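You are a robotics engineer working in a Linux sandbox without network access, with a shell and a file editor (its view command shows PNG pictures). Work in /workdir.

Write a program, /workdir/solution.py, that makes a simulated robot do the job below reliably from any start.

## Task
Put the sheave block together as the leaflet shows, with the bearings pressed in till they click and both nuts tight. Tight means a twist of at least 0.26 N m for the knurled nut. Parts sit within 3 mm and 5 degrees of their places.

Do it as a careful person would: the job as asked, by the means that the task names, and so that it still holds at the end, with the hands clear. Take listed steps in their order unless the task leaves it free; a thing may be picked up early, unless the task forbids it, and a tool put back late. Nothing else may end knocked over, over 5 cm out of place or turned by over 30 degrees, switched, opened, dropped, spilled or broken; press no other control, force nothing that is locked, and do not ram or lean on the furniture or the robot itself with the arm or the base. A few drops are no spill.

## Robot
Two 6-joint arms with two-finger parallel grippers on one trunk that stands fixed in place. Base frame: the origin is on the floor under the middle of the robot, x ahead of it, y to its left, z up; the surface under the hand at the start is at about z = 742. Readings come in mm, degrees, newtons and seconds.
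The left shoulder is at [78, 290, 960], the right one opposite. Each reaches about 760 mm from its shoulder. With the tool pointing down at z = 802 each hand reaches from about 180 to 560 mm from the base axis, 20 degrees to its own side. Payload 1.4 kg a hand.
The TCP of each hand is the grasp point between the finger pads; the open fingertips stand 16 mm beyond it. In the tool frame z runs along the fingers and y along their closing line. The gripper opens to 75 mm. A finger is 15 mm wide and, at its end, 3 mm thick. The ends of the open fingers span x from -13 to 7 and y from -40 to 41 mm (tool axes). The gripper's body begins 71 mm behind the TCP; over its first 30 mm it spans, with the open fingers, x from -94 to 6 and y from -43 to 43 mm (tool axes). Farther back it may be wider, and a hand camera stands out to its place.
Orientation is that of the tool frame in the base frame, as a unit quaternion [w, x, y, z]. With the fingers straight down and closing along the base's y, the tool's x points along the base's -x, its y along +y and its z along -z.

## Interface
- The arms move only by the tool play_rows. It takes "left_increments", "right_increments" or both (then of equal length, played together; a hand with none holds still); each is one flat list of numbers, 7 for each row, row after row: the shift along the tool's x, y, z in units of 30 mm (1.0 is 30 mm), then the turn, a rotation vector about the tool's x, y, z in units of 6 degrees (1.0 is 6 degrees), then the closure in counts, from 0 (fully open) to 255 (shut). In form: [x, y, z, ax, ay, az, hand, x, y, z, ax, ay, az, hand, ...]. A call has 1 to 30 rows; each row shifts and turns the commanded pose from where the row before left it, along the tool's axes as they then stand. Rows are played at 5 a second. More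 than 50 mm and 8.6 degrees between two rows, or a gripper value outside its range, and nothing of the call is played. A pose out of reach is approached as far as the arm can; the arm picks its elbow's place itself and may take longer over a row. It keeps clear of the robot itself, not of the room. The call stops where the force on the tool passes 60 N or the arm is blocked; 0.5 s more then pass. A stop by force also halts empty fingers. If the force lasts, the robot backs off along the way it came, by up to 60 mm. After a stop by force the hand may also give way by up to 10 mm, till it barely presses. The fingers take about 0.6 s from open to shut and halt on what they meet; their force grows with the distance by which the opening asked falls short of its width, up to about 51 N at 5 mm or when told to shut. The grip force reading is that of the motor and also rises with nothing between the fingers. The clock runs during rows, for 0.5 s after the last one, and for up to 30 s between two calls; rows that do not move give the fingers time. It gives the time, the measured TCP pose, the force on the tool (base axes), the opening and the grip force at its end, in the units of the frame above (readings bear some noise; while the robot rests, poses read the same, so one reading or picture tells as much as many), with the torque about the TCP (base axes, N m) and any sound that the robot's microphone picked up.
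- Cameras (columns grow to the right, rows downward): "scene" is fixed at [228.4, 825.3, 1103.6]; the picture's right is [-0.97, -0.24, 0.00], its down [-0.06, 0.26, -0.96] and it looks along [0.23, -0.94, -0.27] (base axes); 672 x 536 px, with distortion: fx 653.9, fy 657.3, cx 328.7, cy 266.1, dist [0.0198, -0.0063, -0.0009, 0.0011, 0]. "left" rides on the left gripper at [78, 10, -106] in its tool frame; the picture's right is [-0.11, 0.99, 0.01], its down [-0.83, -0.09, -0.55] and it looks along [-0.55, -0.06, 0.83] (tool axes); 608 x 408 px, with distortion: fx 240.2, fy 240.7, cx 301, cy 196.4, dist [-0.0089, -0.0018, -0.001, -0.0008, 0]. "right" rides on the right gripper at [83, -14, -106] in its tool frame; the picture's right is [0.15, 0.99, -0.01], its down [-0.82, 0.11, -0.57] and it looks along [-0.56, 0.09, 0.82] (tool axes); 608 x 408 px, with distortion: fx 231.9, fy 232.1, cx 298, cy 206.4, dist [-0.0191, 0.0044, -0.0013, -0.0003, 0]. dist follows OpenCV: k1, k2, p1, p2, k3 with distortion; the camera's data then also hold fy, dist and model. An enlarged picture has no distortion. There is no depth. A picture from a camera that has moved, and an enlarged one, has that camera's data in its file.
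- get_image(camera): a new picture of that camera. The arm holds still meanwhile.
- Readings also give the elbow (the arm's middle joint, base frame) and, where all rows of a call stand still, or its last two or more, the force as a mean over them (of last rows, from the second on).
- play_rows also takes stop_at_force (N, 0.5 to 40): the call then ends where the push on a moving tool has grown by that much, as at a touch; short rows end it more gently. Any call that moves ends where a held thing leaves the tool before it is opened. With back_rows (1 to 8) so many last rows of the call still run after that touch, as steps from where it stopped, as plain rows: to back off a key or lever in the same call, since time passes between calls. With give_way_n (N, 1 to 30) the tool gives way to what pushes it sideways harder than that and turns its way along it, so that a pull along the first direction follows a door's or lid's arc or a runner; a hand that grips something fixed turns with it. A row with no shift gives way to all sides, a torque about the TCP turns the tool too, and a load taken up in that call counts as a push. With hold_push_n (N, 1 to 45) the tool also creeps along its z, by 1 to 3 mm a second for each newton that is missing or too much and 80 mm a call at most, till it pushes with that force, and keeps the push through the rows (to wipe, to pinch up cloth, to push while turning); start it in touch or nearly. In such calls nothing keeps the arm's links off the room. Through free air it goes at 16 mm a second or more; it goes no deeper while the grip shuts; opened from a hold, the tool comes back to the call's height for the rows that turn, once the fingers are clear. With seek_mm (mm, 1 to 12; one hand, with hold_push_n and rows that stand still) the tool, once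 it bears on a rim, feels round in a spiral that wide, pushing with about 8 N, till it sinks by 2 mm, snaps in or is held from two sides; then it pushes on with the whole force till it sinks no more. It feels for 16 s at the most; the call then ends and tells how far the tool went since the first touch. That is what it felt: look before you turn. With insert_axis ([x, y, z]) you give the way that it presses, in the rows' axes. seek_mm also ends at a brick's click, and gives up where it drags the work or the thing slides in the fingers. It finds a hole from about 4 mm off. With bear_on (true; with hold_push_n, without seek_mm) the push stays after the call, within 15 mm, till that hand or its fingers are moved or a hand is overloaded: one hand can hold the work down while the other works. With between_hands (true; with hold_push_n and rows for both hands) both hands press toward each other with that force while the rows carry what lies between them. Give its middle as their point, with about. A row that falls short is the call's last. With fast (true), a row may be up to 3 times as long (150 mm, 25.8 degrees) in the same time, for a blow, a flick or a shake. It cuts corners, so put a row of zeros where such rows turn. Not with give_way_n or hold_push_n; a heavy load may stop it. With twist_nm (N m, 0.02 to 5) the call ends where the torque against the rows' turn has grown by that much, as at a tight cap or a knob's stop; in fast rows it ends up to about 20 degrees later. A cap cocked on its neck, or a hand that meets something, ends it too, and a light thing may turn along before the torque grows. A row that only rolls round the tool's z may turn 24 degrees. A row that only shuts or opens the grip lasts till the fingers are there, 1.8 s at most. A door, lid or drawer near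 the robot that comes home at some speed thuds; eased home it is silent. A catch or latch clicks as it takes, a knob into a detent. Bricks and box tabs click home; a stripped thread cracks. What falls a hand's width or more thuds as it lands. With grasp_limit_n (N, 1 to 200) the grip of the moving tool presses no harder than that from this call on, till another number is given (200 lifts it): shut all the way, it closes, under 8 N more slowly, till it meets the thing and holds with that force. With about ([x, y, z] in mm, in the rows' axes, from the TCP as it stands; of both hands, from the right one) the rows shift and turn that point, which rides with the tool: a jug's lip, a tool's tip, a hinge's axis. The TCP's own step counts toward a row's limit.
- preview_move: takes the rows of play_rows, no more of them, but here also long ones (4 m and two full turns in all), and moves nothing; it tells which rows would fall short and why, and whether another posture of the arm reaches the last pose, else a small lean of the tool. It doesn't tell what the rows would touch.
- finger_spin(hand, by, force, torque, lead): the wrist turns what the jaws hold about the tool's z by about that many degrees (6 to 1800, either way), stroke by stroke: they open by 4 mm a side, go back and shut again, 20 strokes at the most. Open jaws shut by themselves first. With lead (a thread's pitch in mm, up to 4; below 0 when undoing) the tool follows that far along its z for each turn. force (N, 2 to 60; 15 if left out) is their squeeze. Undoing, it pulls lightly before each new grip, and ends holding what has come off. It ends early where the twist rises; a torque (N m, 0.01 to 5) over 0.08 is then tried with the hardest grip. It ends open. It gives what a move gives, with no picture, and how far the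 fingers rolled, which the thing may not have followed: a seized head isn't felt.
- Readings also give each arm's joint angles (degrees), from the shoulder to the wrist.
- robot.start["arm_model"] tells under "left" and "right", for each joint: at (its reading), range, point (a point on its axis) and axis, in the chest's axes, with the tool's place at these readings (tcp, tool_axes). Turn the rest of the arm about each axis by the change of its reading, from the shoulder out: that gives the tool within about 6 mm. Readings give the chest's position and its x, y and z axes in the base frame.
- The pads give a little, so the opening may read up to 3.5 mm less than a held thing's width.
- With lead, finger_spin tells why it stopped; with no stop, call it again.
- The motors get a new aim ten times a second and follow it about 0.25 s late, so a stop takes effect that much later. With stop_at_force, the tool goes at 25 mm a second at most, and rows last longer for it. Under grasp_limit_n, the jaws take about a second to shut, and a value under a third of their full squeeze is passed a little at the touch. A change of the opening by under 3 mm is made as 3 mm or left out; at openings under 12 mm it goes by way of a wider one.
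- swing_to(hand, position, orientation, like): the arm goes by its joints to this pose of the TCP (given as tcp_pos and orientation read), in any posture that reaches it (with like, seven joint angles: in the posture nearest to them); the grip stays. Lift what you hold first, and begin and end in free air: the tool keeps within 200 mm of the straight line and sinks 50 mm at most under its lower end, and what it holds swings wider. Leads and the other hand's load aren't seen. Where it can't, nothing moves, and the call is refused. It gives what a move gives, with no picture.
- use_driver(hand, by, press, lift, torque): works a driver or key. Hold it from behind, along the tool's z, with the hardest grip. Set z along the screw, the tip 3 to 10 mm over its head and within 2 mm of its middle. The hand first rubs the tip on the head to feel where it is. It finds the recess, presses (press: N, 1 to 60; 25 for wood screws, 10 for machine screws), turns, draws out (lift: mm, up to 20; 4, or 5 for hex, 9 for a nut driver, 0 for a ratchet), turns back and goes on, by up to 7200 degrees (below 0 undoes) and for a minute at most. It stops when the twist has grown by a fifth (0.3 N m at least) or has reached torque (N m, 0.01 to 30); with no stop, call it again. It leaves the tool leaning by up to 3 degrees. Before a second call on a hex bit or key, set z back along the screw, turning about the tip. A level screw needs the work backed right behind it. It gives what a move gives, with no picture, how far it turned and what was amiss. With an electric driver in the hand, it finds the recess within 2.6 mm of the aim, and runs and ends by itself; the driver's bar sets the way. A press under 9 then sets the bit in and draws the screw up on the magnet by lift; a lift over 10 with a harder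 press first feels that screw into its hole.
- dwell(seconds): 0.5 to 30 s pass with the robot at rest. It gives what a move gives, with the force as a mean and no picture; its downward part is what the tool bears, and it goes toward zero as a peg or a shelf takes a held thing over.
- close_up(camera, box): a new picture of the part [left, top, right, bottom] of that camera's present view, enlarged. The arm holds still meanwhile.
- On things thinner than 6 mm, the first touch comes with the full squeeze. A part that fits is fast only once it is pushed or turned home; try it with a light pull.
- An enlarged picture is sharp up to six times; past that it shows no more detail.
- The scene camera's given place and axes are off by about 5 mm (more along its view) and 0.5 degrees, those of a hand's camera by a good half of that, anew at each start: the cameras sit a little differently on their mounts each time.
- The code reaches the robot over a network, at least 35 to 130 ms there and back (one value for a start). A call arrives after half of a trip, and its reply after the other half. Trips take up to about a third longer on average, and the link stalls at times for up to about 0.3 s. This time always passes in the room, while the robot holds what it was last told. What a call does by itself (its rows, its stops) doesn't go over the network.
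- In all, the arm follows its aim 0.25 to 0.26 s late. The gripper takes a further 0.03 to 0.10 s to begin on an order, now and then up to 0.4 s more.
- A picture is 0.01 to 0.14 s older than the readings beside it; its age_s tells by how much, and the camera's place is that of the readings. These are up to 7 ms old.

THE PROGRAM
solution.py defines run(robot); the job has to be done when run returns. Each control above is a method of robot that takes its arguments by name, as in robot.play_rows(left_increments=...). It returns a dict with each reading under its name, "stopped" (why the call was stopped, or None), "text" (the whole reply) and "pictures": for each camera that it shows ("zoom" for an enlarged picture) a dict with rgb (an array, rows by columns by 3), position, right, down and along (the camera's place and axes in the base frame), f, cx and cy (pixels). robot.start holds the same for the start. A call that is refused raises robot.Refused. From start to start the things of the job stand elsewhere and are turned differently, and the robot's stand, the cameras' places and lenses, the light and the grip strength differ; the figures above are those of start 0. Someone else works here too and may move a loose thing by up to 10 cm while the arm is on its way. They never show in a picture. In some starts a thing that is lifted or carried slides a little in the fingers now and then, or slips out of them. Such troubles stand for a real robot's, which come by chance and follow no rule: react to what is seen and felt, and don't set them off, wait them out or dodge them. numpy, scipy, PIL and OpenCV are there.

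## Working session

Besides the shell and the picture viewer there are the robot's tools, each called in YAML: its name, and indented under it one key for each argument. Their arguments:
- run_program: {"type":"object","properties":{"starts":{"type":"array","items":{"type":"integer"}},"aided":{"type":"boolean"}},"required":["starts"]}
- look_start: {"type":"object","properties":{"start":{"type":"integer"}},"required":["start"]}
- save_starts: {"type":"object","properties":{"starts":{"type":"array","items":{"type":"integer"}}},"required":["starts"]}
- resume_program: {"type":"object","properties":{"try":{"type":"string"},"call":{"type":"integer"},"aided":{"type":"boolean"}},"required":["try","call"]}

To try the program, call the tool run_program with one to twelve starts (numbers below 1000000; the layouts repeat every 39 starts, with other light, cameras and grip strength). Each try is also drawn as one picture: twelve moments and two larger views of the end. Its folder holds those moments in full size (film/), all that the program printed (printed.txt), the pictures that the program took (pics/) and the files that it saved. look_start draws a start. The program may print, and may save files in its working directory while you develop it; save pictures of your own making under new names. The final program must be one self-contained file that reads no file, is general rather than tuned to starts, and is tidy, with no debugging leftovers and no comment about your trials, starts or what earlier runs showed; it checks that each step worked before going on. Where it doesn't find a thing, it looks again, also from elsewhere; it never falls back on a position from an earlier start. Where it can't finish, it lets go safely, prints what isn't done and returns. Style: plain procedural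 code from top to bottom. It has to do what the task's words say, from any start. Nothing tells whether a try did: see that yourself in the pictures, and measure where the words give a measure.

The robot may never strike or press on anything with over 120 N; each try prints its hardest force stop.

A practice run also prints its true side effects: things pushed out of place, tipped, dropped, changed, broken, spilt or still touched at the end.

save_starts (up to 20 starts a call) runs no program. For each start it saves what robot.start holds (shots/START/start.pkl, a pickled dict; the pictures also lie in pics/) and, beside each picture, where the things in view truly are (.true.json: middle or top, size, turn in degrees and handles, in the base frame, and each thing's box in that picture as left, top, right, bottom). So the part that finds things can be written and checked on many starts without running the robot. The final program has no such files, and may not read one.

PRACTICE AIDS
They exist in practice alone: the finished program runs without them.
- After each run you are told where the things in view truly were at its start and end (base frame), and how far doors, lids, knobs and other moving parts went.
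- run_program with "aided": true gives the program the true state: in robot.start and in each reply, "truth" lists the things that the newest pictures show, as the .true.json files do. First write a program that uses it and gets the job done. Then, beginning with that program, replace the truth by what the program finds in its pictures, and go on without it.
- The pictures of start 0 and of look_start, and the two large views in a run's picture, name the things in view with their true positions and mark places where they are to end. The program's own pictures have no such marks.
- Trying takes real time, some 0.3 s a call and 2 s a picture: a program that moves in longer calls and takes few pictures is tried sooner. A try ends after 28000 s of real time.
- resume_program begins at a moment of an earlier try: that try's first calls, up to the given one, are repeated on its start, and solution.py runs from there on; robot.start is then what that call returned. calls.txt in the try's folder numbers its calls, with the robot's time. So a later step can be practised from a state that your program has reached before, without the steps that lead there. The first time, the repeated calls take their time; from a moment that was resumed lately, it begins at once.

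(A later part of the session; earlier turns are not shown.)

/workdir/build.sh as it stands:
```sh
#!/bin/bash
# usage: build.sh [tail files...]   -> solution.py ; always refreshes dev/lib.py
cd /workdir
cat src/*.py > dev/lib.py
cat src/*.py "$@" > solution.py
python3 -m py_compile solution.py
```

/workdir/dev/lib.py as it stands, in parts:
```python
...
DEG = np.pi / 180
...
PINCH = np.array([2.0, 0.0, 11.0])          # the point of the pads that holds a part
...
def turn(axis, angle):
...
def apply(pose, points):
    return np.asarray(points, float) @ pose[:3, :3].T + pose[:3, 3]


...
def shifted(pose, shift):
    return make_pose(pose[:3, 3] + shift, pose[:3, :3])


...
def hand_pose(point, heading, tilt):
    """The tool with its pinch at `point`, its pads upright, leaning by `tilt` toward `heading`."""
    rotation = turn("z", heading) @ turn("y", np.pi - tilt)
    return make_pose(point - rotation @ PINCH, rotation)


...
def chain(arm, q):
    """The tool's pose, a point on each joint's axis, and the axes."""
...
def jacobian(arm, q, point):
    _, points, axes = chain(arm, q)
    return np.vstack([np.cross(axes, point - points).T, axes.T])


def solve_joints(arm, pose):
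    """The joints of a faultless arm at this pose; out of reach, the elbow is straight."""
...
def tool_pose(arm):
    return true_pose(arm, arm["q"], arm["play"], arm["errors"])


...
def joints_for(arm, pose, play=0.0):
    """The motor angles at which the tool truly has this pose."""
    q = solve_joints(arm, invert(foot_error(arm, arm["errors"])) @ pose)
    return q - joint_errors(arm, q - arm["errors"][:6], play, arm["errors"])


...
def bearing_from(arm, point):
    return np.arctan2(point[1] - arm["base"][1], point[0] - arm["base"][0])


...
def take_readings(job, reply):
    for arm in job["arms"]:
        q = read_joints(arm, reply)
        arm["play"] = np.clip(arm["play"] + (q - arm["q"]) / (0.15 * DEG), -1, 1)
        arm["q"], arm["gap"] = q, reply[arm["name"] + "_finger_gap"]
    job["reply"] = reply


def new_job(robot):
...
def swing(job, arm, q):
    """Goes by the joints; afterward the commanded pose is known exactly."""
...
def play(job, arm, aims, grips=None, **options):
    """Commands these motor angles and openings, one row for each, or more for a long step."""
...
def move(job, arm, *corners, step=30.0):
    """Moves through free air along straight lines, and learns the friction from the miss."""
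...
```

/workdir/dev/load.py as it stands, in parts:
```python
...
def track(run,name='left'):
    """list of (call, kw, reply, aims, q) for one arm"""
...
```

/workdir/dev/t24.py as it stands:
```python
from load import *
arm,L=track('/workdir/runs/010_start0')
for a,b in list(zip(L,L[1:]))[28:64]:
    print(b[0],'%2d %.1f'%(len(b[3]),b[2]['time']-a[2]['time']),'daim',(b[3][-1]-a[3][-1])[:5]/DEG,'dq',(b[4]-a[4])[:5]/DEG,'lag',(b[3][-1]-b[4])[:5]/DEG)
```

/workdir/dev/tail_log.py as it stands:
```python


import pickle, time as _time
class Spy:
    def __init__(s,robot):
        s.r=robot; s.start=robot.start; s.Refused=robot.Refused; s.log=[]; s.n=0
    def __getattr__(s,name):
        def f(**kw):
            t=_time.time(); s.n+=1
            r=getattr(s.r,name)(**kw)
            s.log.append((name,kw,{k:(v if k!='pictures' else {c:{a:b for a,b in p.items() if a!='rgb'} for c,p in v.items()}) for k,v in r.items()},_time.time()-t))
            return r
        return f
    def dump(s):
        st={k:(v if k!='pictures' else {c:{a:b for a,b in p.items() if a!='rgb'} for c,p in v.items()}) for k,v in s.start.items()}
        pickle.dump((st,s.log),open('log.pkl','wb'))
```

```bash
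cd /workdir/dev && sed -i 's/009_/010_/; s/\[26:62\]/[28:64]/' t24.py && python3 t24.py
```

```text
31 11 2.8 daim [ 0.43  0.43  1.04 -0.64  0.5 ] dq [ 0.35 -0.38  0.74 -0.64  0.25] lag [ 0.04  0.51  0.31 -0.05  0.39]
32  2 1.0 daim [-0.   -0.    0.    0.56 -1.31] dq [-0.02  0.03 -0.07  0.36 -0.58] lag [ 0.06  0.48  0.37  0.15 -0.34]
33  2 1.0 daim [ 0.    0.   -0.   -0.81  0.  ] dq [ 0.06  0.11  0.04 -0.31 -0.05] lag [-0.    0.38  0.33 -0.35 -0.29]
34  2 1.0 daim [ 0.   -0.    0.   -0.   -0.22] dq [-0.13  0.03 -0.05  0.06  0.  ] lag [ 0.13  0.34  0.39 -0.41 -0.52]
35  6 1.8 daim [ 0.02  0.53  0.72 -0.75  0.03] dq [ 0.05  0.31  0.25 -0.69 -0.05] lag [ 0.1   0.56  0.86 -0.47 -0.45]
36  6 1.8 daim [-0.04  0.29  0.24 -0.69  0.01] dq [ 0.04  0.52  0.01 -0.24 -0.03] lag [ 0.02  0.33  1.08 -0.92 -0.4 ]
37 13 3.1 daim [-0.91 -2.18  0.85  1.23  1.56] dq [-0.58 -2.42  1.89  0.21  0.79] lag [-0.3   0.58  0.05  0.1   0.37]
38  2 1.0 daim [ 0.   -0.    0.   -0.59 -0.86] dq [-0.02  0.4  -0.08 -0.18 -0.27] lag [-0.27  0.18  0.13 -0.31 -0.22]
39  2 1.0 daim [-0.    0.   -0.    0.87  0.79] dq [0.01 0.   0.01 0.3  0.15] lag [-0.28  0.18  0.12  0.25  0.42]
40  2 1.0 daim [ 0.    0.   -0.   -0.89  0.05] dq [-0.03  0.04 -0.05 -0.25  0.1 ] lag [-0.25  0.14  0.17 -0.4   0.37]
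41  2 1.0 daim [-0.    0.   -0.    0.92  0.08] dq [ 0.01 -0.04  0.1  -0.01  0.  ] lag [-0.26  0.18  0.07  0.54  0.45]
42  6 1.8 daim [-0.01  0.65  1.03 -1.7   0.01] dq [ 0.01  0.06  0.78 -0.98  0.02] lag [-0.29  0.77  0.32 -0.18  0.44]
43  6 1.7 daim [-0.03  0.06  0.76 -0.98  0.  ] dq [-0.05  0.25  0.38 -0.69  0.01] lag [-0.26  0.58  0.7  -0.47  0.43]
44 13 3.2 daim [ 1.27  0.11 -2.85  2.58 -1.28] dq [ 0.89 -0.04 -2.11  1.88 -0.71] lag [ 0.12  0.73 -0.05  0.23 -0.14]
45  6 1.8 daim [-0.09  0.09  1.03 -1.39  0.04] dq [-0.    0.47  0.3  -0.59  0.04] lag [ 0.03  0.36  0.68 -0.57 -0.14]
46  6 1.8 daim [-0.13  0.46  0.28 -0.59  0.03] dq [-0.06  0.27  0.28 -0.88 -0.01] lag [-0.03  0.55  0.69 -0.28 -0.1 ]
47 12 3.0 daim [-0.86 -1.08  0.05  1.01  1.09] dq [-0.49 -0.95  0.09  1.    0.58] lag [-0.41  0.42  0.64 -0.27  0.42]
48  2 1.0 daim [-0.   -0.    0.    1.07 -1.16] dq [-0.05  0.17 -0.02  0.44 -0.36] lag [-0.35  0.25  0.66  0.36 -0.38]
49  2 1.0 daim [ 0.    0.   -0.   -0.9   0.88] dq [ 0.01 -0.04  0.   -0.22  0.19] lag [-0.36  0.29  0.66 -0.32  0.31]
50  2 1.0 daim [-0.   -0.    0.    0.88 -0.  ] dq [-0.05  0.02  0.01  0.26  0.03] lag [-0.3   0.28  0.65  0.3   0.28]
51  2 1.0 daim [ 0.    0.   -0.   -0.9   0.22] dq [ 0.03  0.04  0.21 -0.29  0.  ] lag [-0.33  0.23  0.44 -0.3   0.49]
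52  2 0.9 daim [ 0.    0.   -0.   -0.25  0.06] dq [-0.04 -0.02  0.41 -0.9   0.08] lag [-0.29  0.25  0.03  0.35  0.47]
53  2 1.0 daim [-0.    0.   -0.    0.41  0.04] dq [ 0.08  0.03  0.21  0.41 -0.06] lag [-0.37  0.22 -0.18  0.34  0.56]
54  6 1.8 daim [ 0.01  0.63  1.13 -1.5  -0.04] dq [-0.02  0.12  0.61 -1.1   0.03] lag [-0.34  0.73  0.34 -0.05  0.49]
55  6 1.8 daim [-0.    0.11  0.6  -1.1   0.02] dq [-0.06  0.52  0.05 -0.45  0.03] lag [-0.29  0.32  0.89 -0.7   0.47]
56 14 3.4 daim [-0.17  0.48 -4.63  3.95  0.05] dq [-0.2   0.33 -4.7   3.81  0.29] lag [-0.26  0.47  0.95 -0.56  0.24]
57  2 1.0 daim [-0.   -0.    0.    1.44 -0.82] dq [ 0.01 -0.03  0.34  0.55 -0.4 ] lag [-0.27  0.49  0.61  0.33 -0.19]
58  2 0.9 daim [ 0.    0.   -0.   -1.25  0.69] dq [-0.03  0.1  -0.09 -0.19  0.19] lag [-0.25  0.39  0.7  -0.73  0.31]
59  2 1.0 daim [ 0.    0.   -0.   -0.17  0.  ] dq [-0.02  0.08 -0.01  0.01 -0.02] lag [-0.23  0.31  0.71 -0.91  0.33]
60  2 1.0 daim [ 0.    0.   -0.   -0.19  0.13] dq [ 0.01 -0.03  0.38 -1.03 -0.02] lag [-0.24  0.34  0.33 -0.07  0.48]
61  2 1.0 daim [-0.    0.   -0.    0.88  0.05] dq [-0.03  0.02 -0.05  0.96  0.08] lag [-0.21  0.31  0.38 -0.15  0.45]
62  2 1.0 daim [ 0.    0.   -0.   -0.83  0.  ] dq [ 0.03 -0.02  0.04 -0.56  0.09] lag [-0.24  0.33  0.34 -0.41  0.37]
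63  6 1.8 daim [-0.02  0.48  0.75 -0.76 -0.01] dq [ 0.04  0.32  0.73 -0.91 -0.07] lag [-0.3   0.49  0.35 -0.25  0.43]
64  6 1.7 daim [-0.05  0.33  0.71 -0.91  0.02] dq [-0.04  0.41  0.1  -0.57 -0.  ] lag [-0.31  0.41  0.97 -0.59  0.45]
65 13 3.2 daim [-0.03 -1.81  1.02  0.4  -0.54] dq [-0.02 -1.98  1.66 -0.24 -0.06] lag [-0.32  0.57  0.33  0.05 -0.03]
66  2 1.0 daim [-0.   -0.    0.    0.65 -0.48] dq [-0.05 -0.02 -0.02  0.22 -0.35] lag [-0.27  0.59  0.35  0.48 -0.16]
```

```bash
cd /workdir/dev && cat > t25.py <<'EOF'
from load import *
arm,L=track('/workdir/runs/010_start0')
X=[];Y=[]
for a,b in list(zip(L,L[1:])):
    r=b[2];T=chain(arm,b[4])[0];J=jacobian(arm,b[4],T[:3,3])
    tau=-J.T@np.r_[np.array(r['left_ft_force'])/1000,r['left_moment']]
    X.append((b[3][-1]-b[4])/DEG);Y.append(tau)
    if 47<b[0]<63: print(b[0],'dq',(b[4]-a[4])[1:5]/DEG,'lag',X[-1][1:5],'tau',tau[1:5],r['left_ft_force'],r['left_moment'])
X=np.array(X);Y=np.array(Y)
print([np.corrcoef(X[:,k],Y[:,k])[0,1].round(2) for k in range(6)],X.std(0),Y.std(0))
print(L[50][2]['text'])
EOF
python3 t25.py
```

```text
48 dq [ 0.17 -0.02  0.44 -0.36] lag [ 0.25  0.66  0.36 -0.38] tau [ 0.11 -0.25 -0.3  -0.04] [-1.2, 0.8, 0.4] [0.03, -0.06, -0.01]
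49 dq [-0.04  0.   -0.22  0.19] lag [ 0.29  0.66 -0.32  0.31] tau [ 0.05 -0.1  -0.13 -0.06] [-0.2, 0.7, 0.2] [-0.01, 0.01, 0.0]
50 dq [0.02 0.01 0.26 0.03] lag [0.28 0.65 0.3  0.28] tau [ 1.26  1.71  1.01 -0.03] [3.5, -2.0, 2.2] [0.0, 0.05, -0.04]
51 dq [ 0.04  0.21 -0.29  0.  ] lag [ 0.23  0.44 -0.3   0.49] tau [ 0.09  0.08  0.05 -0.08] [0.4, 0.5, 0.1] [-0.04, -0.02, -0.03]
52 dq [-0.02  0.41 -0.9   0.08] lag [0.25 0.03 0.35 0.47] tau [ 0.9   1.76  1.22 -0.18] [5.0, -2.1, 1.3] [0.04, 0.1, 0.02]
53 dq [ 0.03  0.21  0.41 -0.06] lag [ 0.22 -0.18  0.34  0.56] tau [-0.18 -0.48 -0.36  0.06] [-1.4, 0.9, -0.2] [-0.05, -0.02, -0.04]
54 dq [ 0.12  0.61 -1.1   0.03] lag [ 0.73  0.34 -0.05  0.49] tau [0.91 0.68 0.16 0.03] [0.5, -0.2, 2.0] [0.0, 0.06, -0.03]
55 dq [ 0.52  0.05 -0.45  0.03] lag [ 0.32  0.89 -0.7   0.47] tau [ 0.32  0.13 -0.09  0.03] [-0.2, 0.1, 0.9] [0.02, 0.07, 0.0]
56 dq [ 0.33 -4.7   3.81  0.29] lag [ 0.47  0.95 -0.56  0.24] tau [0.52 0.53 0.23 0.09] [0.6, -0.9, 1.1] [0.01, 0.07, 0.01]
57 dq [-0.03  0.34  0.55 -0.4 ] lag [ 0.49  0.61  0.33 -0.19] tau [ 1.11  0.96  0.38 -0.06] [1.1, -0.4, 2.2] [0.0, -0.03, -0.01]
58 dq [ 0.1  -0.09 -0.19  0.19] lag [ 0.39  0.7  -0.73  0.31] tau [ 0.68  0.46  0.08 -0.07] [0.6, 0.5, 1.5] [-0.02, 0.05, -0.04]
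59 dq [ 0.08 -0.01  0.01 -0.02] lag [ 0.31  0.71 -0.91  0.33] tau [ 0.36 -0.46 -0.7   0.03] [-2.4, 1.7, 1.3] [0.01, 0.04, -0.03]
60 dq [-0.03  0.38 -1.03 -0.02] lag [ 0.34  0.33 -0.07  0.48] tau [0.78 0.87 0.44 0.01] [1.4, -1.0, 1.5] [0.02, 0.03, -0.02]
61 dq [ 0.02 -0.05  0.96  0.08] lag [ 0.31  0.38 -0.15  0.45] tau [-0.14 -0.5  -0.45  0.01] [-1.4, 1.2, 0.0] [-0.02, 0.02, -0.01]
62 dq [-0.02  0.04 -0.56  0.09] lag [ 0.33  0.34 -0.41  0.37] tau [-0.19 -0.27 -0.17 -0.12] [-0.1, 1.0, -0.3] [0.0, 0.0, -0.02]
[np.float64(0.45), np.float64(0.53), np.float64(0.33), np.float64(0.33), np.float64(-0.13), np.float64(0.34)] [0.14 0.34 0.33 0.33 0.26 0.19] [0.27 0.73 1.13 0.77 0.09 0.04]
time: 161.5
left_tcp_pos: [447.7, 19.7, 883.6]
left_orientation: [0.165, 0.298, 0.938, -0.059]
left_ft_force: [5.0, -2.1, 1.3]
left_moment: [0.04, 0.1, 0.02]
left_finger_gap: 75.1
left_gripper_force: 0.0
left_joint angles: [35.6, 39.4, 0.0, 73.4, 47.0, 89.3, 0.4]
left_elbow: [213.1, 191.0, 1164.0]
right_tcp_pos: [293.4, -330.7, 1058.8]
right_orientation: [0.146, 0.002, 0.989, -0.004]
right_ft_force: [2.5, 0.4, 2.2]
right_moment: [-0.06, -0.04, -0.04]
right_finger_gap: 75.1
right_gripper_force: 0.1
right_joint angles: [-7.4, -11.0, 0.0, 95.7, 78.6, 88.3, -6.9]
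right_elbow: [30.0, -296.0, 1219.0]
left joints allow a turn about the tool's z of: [120.0, -120.0]
chest position: [0.1, 0.1, 960.1]
chest axes: [[1.0, 0.0, 0.0], [0.0, 1.0, 0.0], [0.0, 0.0, 1.0]]
```

```bash
cd /workdir && cat > dev/tail_x2.py <<'EOF'
def run(robot):
    np.set_printoptions(precision=2,suppress=True,linewidth=250)
    robot=Spy(robot); job=new_job(robot); arm=job['arms'][0]
    swing(job,job['arms'][1],joints_for(job['arms'][1],hand_pose(np.array([290,-330,1050]),0,.3)))
    P=np.array([400,120,960.]); T0=hand_pose(P,bearing_from(arm,P),25*DEG)
    for step,n,rows,sw in((.5,36,1,0),(2,24,1,0),(6,14,1,0),(2,24,4,0),(1,24,1,1)):
        swing(job,arm,solve_joints(arm,shifted(T0,[0,0,20]))); play(job,arm,[solve_joints(arm,shifted(T0,[0,0,z])) for z in(14,8,4,2,0)])
        L=[]
        for k in range(1,n+1):
            q=solve_joints(arm,shifted(T0,[0,0,-k*step]))
            if sw:
                pose=chain(arm,q)[0]; x,y,z,w=Rotation.from_matrix(pose[:3,:3]).as_quat().tolist(); d=q/DEG
                t=job['reply']['time']
                take_readings(job,robot.swing_to(hand='left',position=pose[:3,3].tolist(),orientation=[w,x,y,z],like=[-d[0],d[1],0,d[2],d[3],90+d[4],d[5]])); arm['aim']=q
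            else: play(job,arm,[q]*rows)
            L.append((q-arm['q'])/DEG)
        print(step,rows,sw); print(np.int32(np.round(100*np.array(L).T[1:4])))
    print(job['reply']['time']-t)
    robot.dump()
EOF
./build.sh dev/tail_log.py dev/tail_x2.py
```

```text
(no output)
```

run_program:
  starts: [0]

```text
start 0: the program ran to its end; ended at 124 s after 133 calls; force stops 0; side effects: none; picture: runs/011_start0/film.png
truly, at the start (base frame, mm): pulley wall plate middle [467.0, -6.0, 778.0], turned -85.0 degrees; cover plate middle [352.0, -48.0, 756.0], turned -97.0 degrees; steel pillar middle [366.0, 241.0, 765.0], turned -61.0 degrees; brass spacer middle [543.0, 3.0, 747.0], turned 37.0 degrees; brass spacer middle [378.0, 120.0, 747.0], turned -159.0 degrees; pulley sheave middle [282.0, -273.0, 751.0], turned 160.0 degrees; keeper roller middle [299.0, 81.0, 764.0], turned -18.0 degrees; thick washer middle [515.0, 295.0, 759.0], turned -133.0 degrees; brass spacer middle [405.0, -195.0, 747.0], turned 60.0 degrees; brass spacer middle [389.0, 190.0, 747.0], turned -15.0 degrees; pulley sheave middle [499.0, -243.0, 751.0], turned 178.0 degrees; keeper roller middle [441.0, 140.0, 764.0], turned 18.0 degrees; thick washer middle [500.0, 233.0, 759.0], turned -120.0 degrees; flanged bearing middle [370.0, -381.0, 750.0], turned 72.0 degrees; knurled nut middle [516.0, -169.0, 749.0], turned 35.0 degrees; flanged bearing middle [449.0, -333.0, 750.0], turned 56.0 degrees
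truly, at the end (base frame, mm): pulley wall plate middle [467.0, -6.0, 778.0], turned -85.0 degrees; cover plate middle [352.0, -48.0, 756.0], turned -97.0 degrees; steel pillar middle [366.0, 241.0, 765.0], turned -61.0 degrees; brass spacer middle [543.0, 3.0, 747.0], turned 37.0 degrees; brass spacer middle [378.0, 120.0, 747.0], turned -159.0 degrees; pulley sheave middle [282.0, -273.0, 751.0], turned 160.0 degrees; keeper roller middle [299.0, 81.0, 764.0], turned -18.0 degrees; thick washer middle [515.0, 295.0, 759.0], turned -133.0 degrees; brass spacer middle [405.0, -195.0, 747.0], turned 60.0 degrees; brass spacer middle [389.0, 190.0, 747.0], turned -15.0 degrees; pulley sheave middle [499.0, -243.0, 751.0], turned 178.0 degrees; keeper roller middle [441.0, 140.0, 764.0], turned 18.0 degrees; thick washer middle [500.0, 233.0, 759.0], turned -120.0 degrees; flanged bearing middle [370.0, -381.0, 750.0], turned 72.0 degrees; knurled nut middle [516.0, -169.0, 749.0], turned 35.0 degrees; flanged bearing middle [449.0, -333.0, 750.0], turned 56.0 degrees
0.5 1 0
[[-50 -44 -44 -45 -47 -47 -41 -42 -36 -37 -37 -40 -37 -36 -38 -36 -37 -34 -30 -32 -32 -30 -30 -29 -28 -28 -27 -26 -25 -24 -22 -19 -17 -13 -15 -14]
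 [ 77  53  64  61  51  61  42  52  41  53  54  48  59  70  61  50  61  71  55  65  75  82  44  54  38  48  58  57  67  77  85  78  88  94  86  59]
 [-58 -55 -66 -65 -44 -55 -46 -56 -41 -55 -52 -34 -47 -59 -48 -40 -49 -62 -45 -44 -54 -43 -27 -38 -29 -29 -40 -33 -45 -56 -58 -50 -61 -54 -43 -34]]
2 1 0
[[ -47  -43  -40  -36  -30  -26  -26  -18  -12   -6    0    2    6   14   23   31   37   37   45   50   31   27   32   18]
 [  90  105   89   85  105   79   96   84   78   79   75   83   81   85   93   88  103  106   85   79  107  113  117  122]
 [ -73  -89  -85  -79  -73  -70  -82  -79  -62  -67  -72  -77  -80  -85  -97  -96  -99 -103  -77  -91  -97  -87 -102  -98]]
6 1 0
[[-59 -47 -33 -14   7  28  43  54  54  64  55  59  43  47]
 [ 83  82 117  94  97  79  74  60  59  47  78  65  71  79]
 [-62 -67 -81 -78 -74 -66 -79 -74 -75 -66 -89 -85 -79 -78]]
2 4 0
[[ -42  -42  -38  -36  -32  -31  -23  -19  -15  -11   -3    2    9   18   23   24   -3    7   16    8   23   31   29   19]
 [  89   70   84   87   94  107  101   82  104  143  131  103  123   87   68   92   99  116  122  141  110  110  121  136]
 [ -84  -77  -77  -75  -74  -85  -83  -89  -91 -108  -93  -88 -103  -80  -63  -67  -61  -86  -89  -92  -98 -102 -104 -109]]
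1 1 1
[[-58 -56 -57 -56 -55 -53 -50 -51 -49 -48 -42 -44 -41 -42 -39 -36 -31 -28 -25 -20 -22 -18 -19 -10]
 [ 74  64  61  70  62  62  65  61  72  65  48  72  59  62  70  51  59  45  62  57  72  49  62  40]
 [-63 -56 -57 -63 -65 -64 -67 -62 -64 -61 -47 -66 -62 -63 -67 -58 -58 -51 -58 -57 -69 -54 -62 -49]]
0.7000000000000028
```

```bash
cd /workdir && cat > dev/tail_x2.py <<'EOF'
def run(robot):
    np.set_printoptions(precision=2,suppress=True,linewidth=250)
    robot=Spy(robot); job=new_job(robot); arm=job['arms'][0]; rng=np.random.default_rng(1)
    def sw(q):
        pose=chain(arm,q)[0]; x,y,z,w=Rotation.from_matrix(pose[:3,:3]).as_quat().tolist(); d=q/DEG
        take_readings(job,robot.swing_to(hand='left',position=pose[:3,3].tolist(),orientation=[w,x,y,z],like=[-d[0],d[1],0,d[2],d[3],90+d[4],d[5]])); arm['aim']=q
    swing(job,job['arms'][1],joints_for(job['arms'][1],hand_pose(np.array([290,-330,1050]),0,.3)))
    P=np.array([450,20,880.]); T0=hand_pose(P,bearing_from(arm,P),20*DEG)
    sw(joints_for(arm,shifted(T0,[-60,60,60]))); move(job,arm,T0)
    Rz=turn('z',bearing_from(arm,P)); lag=np.array([.25,.45,.5,.35,.35,.35])*DEG
    def err(T): return (apply(tool_pose(arm),PINCH)-apply(T,PINCH))@Rz
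    def stepto(T):
        e=apply(T,PINCH)-apply(tool_pose(arm),PINCH)
        d=np.zeros(6); j=[1,3,4]; d[j]=np.linalg.solve(jacobian(arm,arm['q'],apply(chain(arm,arm['q'])[0],PINCH))[:3,j],e)
        s=np.sign(d)*(abs(d)>.04*DEG)
        sw(np.where(s==0,arm['aim'],s*np.maximum(s*(arm['aim']+.9*d),s*(arm['q']+d+s*lag))))
    for k in range(8):
        T=shifted(T0,rng.uniform(-3,3,3)); move(job,arm,shifted(T,[0,0,25]),shifted(T,[0,0,2]),step=8); h=[]
        for i in range(8):
            stepto(shifted(T,[0,0,-1.5*i])); h.append(err(shifted(T,[0,0,-1.5*i])))
        print(*np.int32(np.round(10*np.array(h).T)))
    robot.dump()
EOF
./build.sh dev/tail_log.py dev/tail_x2.py
```

```text
(no output)
```

run_program:
  starts: [0]

```text
start 0: the program ran to its end; ended at 76 s after 75 calls; force stops 0; side effects: none; picture: runs/012_start0/film.png
truly, at the start (base frame, mm): pulley wall plate middle [467.0, -6.0, 778.0], turned -85.0 degrees; cover plate middle [352.0, -48.0, 756.0], turned -97.0 degrees; steel pillar middle [366.0, 241.0, 765.0], turned -61.0 degrees; brass spacer middle [543.0, 3.0, 747.0], turned 37.0 degrees; brass spacer middle [378.0, 120.0, 747.0], turned -159.0 degrees; pulley sheave middle [282.0, -273.0, 751.0], turned 160.0 degrees; keeper roller middle [299.0, 81.0, 764.0], turned -18.0 degrees; thick washer middle [515.0, 295.0, 759.0], turned -133.0 degrees; brass spacer middle [405.0, -195.0, 747.0], turned 60.0 degrees; brass spacer middle [389.0, 190.0, 747.0], turned -15.0 degrees; pulley sheave middle [499.0, -243.0, 751.0], turned 178.0 degrees; keeper roller middle [441.0, 140.0, 764.0], turned 18.0 degrees; thick washer middle [500.0, 233.0, 759.0], turned -120.0 degrees; flanged bearing middle [370.0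, -381.0, 750.0], turned 72.0 degrees; knurled nut middle [516.0, -169.0, 749.0], turned 35.0 degrees; flanged bearing middle [449.0, -333.0, 750.0], turned 56.0 degrees
truly, at the end (base frame, mm): pulley wall plate middle [467.0, -6.0, 778.0], turned -85.0 degrees; cover plate middle [352.0, -48.0, 756.0], turned -97.0 degrees; steel pillar middle [366.0, 241.0, 765.0], turned -61.0 degrees; brass spacer middle [543.0, 3.0, 747.0], turned 37.0 degrees; brass spacer middle [378.0, 120.0, 747.0], turned -159.0 degrees; pulley sheave middle [282.0, -273.0, 751.0], turned 160.0 degrees; keeper roller middle [299.0, 81.0, 764.0], turned -18.0 degrees; thick washer middle [515.0, 295.0, 759.0], turned -133.0 degrees; brass spacer middle [405.0, -195.0, 747.0], turned 60.0 degrees; brass spacer middle [389.0, 190.0, 747.0], turned -15.0 degrees; pulley sheave middle [499.0, -243.0, 751.0], turned 178.0 degrees; keeper roller middle [441.0, 140.0, 764.0], turned 18.0 degrees; thick washer middle [500.0, 233.0, 759.0], turned -120.0 degrees; flanged bearing middle [370.0, -381.0, 750.0], turned 72.0 degrees; knurled nut middle [516.0, -169.0, 749.0], turned 35.0 degrees; flanged bearing middle [449.0, -333.0, 750.0], turned 56.0 degrees
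[-9 -3 18 -1 10  3  3  6] [ 2  1  0  0 -2 -1  1  1] [-21  -1  14  13  10   1  10 -14]
[ -8   4 -25  -3  22   3  -8  12] [-13  -3  -7  -5   2  -2   1  -1] [-20 -16  -7   7  27  10 -31 -10]
[ -4   9  -5   0  13 -13 -15   1] [ 3 -4  3 -3  1  1 -3  0] [-16  -2 -11   5  21  -7 -19  -3]
[  3  -9   5   4  -5 -10  -2   9] [-6 -4 -5  0 -2 -2 -1  0] [  1 -12   2  16  18 -19  -1   3]
[ -1   1  11 -14  -1   6  -4  -1] [ 1 -1 -1 -2  2 -4 -1 -1] [ -7   7  14 -29  -6   5  12   8]
[-14   4  -7   7   4 -12  -2  -3] [-5 -1 12 -3  1  3  1  1] [-32 -12  -2   4  15   3  -7   4]
[  1 -21 -22  17   0  15  -4   9] [ 1 -3  1  2 -1  1  2 -3] [  3 -16 -23   3   8  21   2   1]
[-3  0  6  1  1 14 -5  4] [ 6 -2  5  0  0  1  0  1] [-4 -4 14 12  2 16 -1 -8]
```

```bash
cd /workdir && ls -la . src dev && cat build.sh
```

```text
.:
total 96
drwxr-xr-x 10 agent agent  4096 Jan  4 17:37 .
drwxr-xr-x 22 root  root   4096 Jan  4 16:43 ..
drwxr-xr-x  2 agent agent  4096 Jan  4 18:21 __pycache__
-rwxr-xr-x  1 agent agent   197 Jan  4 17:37 build.sh
drwxr-xr-x  2 agent agent  4096 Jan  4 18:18 dev
drwxr-xr-x  2 agent agent  4096 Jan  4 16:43 pics
drwxr-xr-x 19 agent agent  4096 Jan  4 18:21 runs
drwxr-xr-x 42 agent agent  4096 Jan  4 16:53 shots
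-rw-r--r--  1 agent agent 42197 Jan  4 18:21 solution.py
drwxr-xr-x  2 agent agent  4096 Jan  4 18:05 src
drwxr-xr-x  3 agent agent  4096 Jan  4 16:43 start0
-rw-r--r--  1 agent agent   589 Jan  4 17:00 tools.py
drwxr-xr-x  2 agent agent  4096 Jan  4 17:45 v

dev:
total 56176
drwxr-xr-x  2 agent agent     4096 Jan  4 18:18 .
drwxr-xr-x 10 agent agent     4096 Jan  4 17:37 ..
-rw-r--r--  1 agent agent 55131915 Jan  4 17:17 ba.pkl
-rw-r--r--  1 agent agent     3893 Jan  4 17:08 ba0.py
-rw-r--r--  1 agent agent     2685 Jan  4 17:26 base0.py
-rw-r--r--  1 agent agent    72560 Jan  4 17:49 cloud0.npy
-rw-r--r--  1 agent agent    62336 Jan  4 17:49 cloud10.npy
-rw-r--r--  1 agent agent    32696 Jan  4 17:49 cloud20.npy
-rw-r--r--  1 agent agent    50600 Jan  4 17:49 cloud29.npy
-rw-r--r--  1 agent agent    38024 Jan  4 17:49 cloud3.npy
-rw-r--r--  1 agent agent    49088 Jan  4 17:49 cloud4.npy
-rw-r--r--  1 agent agent    28038 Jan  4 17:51 ctl0.pkl
-rw-r--r--  1 agent agent    31908 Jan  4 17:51 ctl10.pkl
-rw-r--r--  1 agent agent    10809 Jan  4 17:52 ctl20.pkl
-rw-r--r--  1 agent agent    23212 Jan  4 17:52 ctl29.pkl
-rw-r--r--  1 agent agent    10131 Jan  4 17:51 ctl3.pkl
-rw-r--r--  1 agent agent     7610 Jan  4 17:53 err0.pkl
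-rw-r--r--  1 agent agent     7994 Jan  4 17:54 err10.pkl
-rw-r--r--  1 agent agent     7610 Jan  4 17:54 err20.pkl
-rw-r--r--  1 agent agent     7610 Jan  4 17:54 err29.pkl
-rw-r--r--  1 agent agent     7994 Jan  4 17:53 err3.pkl
-rw-r--r--  1 agent agent     7610 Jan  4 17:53 err4.pkl
-rw-r--r--  1 agent agent     1695 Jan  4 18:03 geo.py
-rw-r--r--  1 agent agent     2237 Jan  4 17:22 kin.py
-rw-r--r--  1 agent agent    40038 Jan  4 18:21 lib.py
-rw-r--r--  1 agent agent     5780 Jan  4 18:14 load.py
-rw-r--r--  1 agent agent   414584 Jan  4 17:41 m0.pkl
-rw-r--r--  1 agent agent   345912 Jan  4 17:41 m10.pkl
-rw-r--r--  1 agent agent   236088 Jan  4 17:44 m20.pkl
-rw-r--r--  1 agent agent   381112 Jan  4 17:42 m29.pkl
-rw-r--r--  1 agent agent   335480 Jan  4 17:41 m3.pkl
-rw-r--r--  1 agent agent      835 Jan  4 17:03 t1.py
-rw-r--r--  1 agent agent     1113 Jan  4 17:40 t10.py
-rw-r--r--  1 agent agent      430 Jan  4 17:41 t11.py
-rw-r--r--  1 agent agent     3244 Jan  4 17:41 t12.py
-rw-r--r--  1 agent agent     2583 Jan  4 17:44 t13.py
-rw-r--r--  1 agent agent      284 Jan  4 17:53 t14.py
-rw-r--r--  1 agent agent      874 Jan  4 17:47 t15.py
-rw-r--r--  1 agent agent     1581 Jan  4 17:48 t16.py
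-rw-r--r--  1 agent agent      672 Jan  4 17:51 t17.py
-rw-r--r--  1 agent agent     2745 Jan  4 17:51 t18.py
-rw-r--r--  1 agent agent      869 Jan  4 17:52 t19.py
-rw-r--r--  1 agent agent      435 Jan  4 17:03 t2.py
-rw-r--r--  1 agent agent      952 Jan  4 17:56 t20.py
-rw-r--r--  1 agent agent     1471 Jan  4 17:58 t21.py
-rw-r--r--  1 agent agent      990 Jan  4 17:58 t22.py
-rw-r--r--  1 agent agent     1180 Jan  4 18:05 t23.py
-rw-r--r--  1 agent agent      252 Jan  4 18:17 t24.py
-rw-r--r--  1 agent agent      543 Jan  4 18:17 t25.py
-rw-r--r--  1 agent agent      373 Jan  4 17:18 t3.py
-rw-r--r--  1 agent agent     2572 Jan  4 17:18 t4.py
-rw-r--r--  1 agent agent     1050 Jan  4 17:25 t5.py
-rw-r--r--  1 agent agent     1015 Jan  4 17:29 t6.py
-rw-r--r--  1 agent agent      808 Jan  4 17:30 t7.py
-rw-r--r--  1 agent agent     1031 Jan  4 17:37 t8.py
-rw-r--r--  1 agent agent      445 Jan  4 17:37 t9.py
-rw-r--r--  1 agent agent      679 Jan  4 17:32 tail_log.py
-rw-r--r--  1 agent agent     1982 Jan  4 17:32 tail_survey.py
-rw-r--r--  1 agent agent     2071 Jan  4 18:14 tail_x1.py
-rw-r--r--  1 agent agent     1480 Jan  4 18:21 tail_x2.py

src:
total 60
drwxr-xr-x  2 agent agent  4096 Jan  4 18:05 .
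drwxr-xr-x 10 agent agent  4096 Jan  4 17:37 ..
-rw-r--r--  1 agent agent 13968 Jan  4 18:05 10_core.py
-rw-r--r--  1 agent agent  2281 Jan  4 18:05 15_parts.py
-rw-r--r--  1 agent agent  2884 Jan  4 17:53 20_pics.py
-rw-r--r--  1 agent agent  8620 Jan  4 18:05 30_edges.py
-rw-r--r--  1 agent agent  7156 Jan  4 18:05 40_calib.py
-rw-r--r--  1 agent agent  1368 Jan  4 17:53 45_find.py
-rw-r--r--  1 agent agent  3761 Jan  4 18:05 50_plan.py
#!/bin/bash
# usage: build.sh [tail files...]   -> solution.py ; always refreshes dev/lib.py
cd /workdir
cat src/*.py > dev/lib.py
cat src/*.py "$@" > solution.py
python3 -m py_compile solution.py
```

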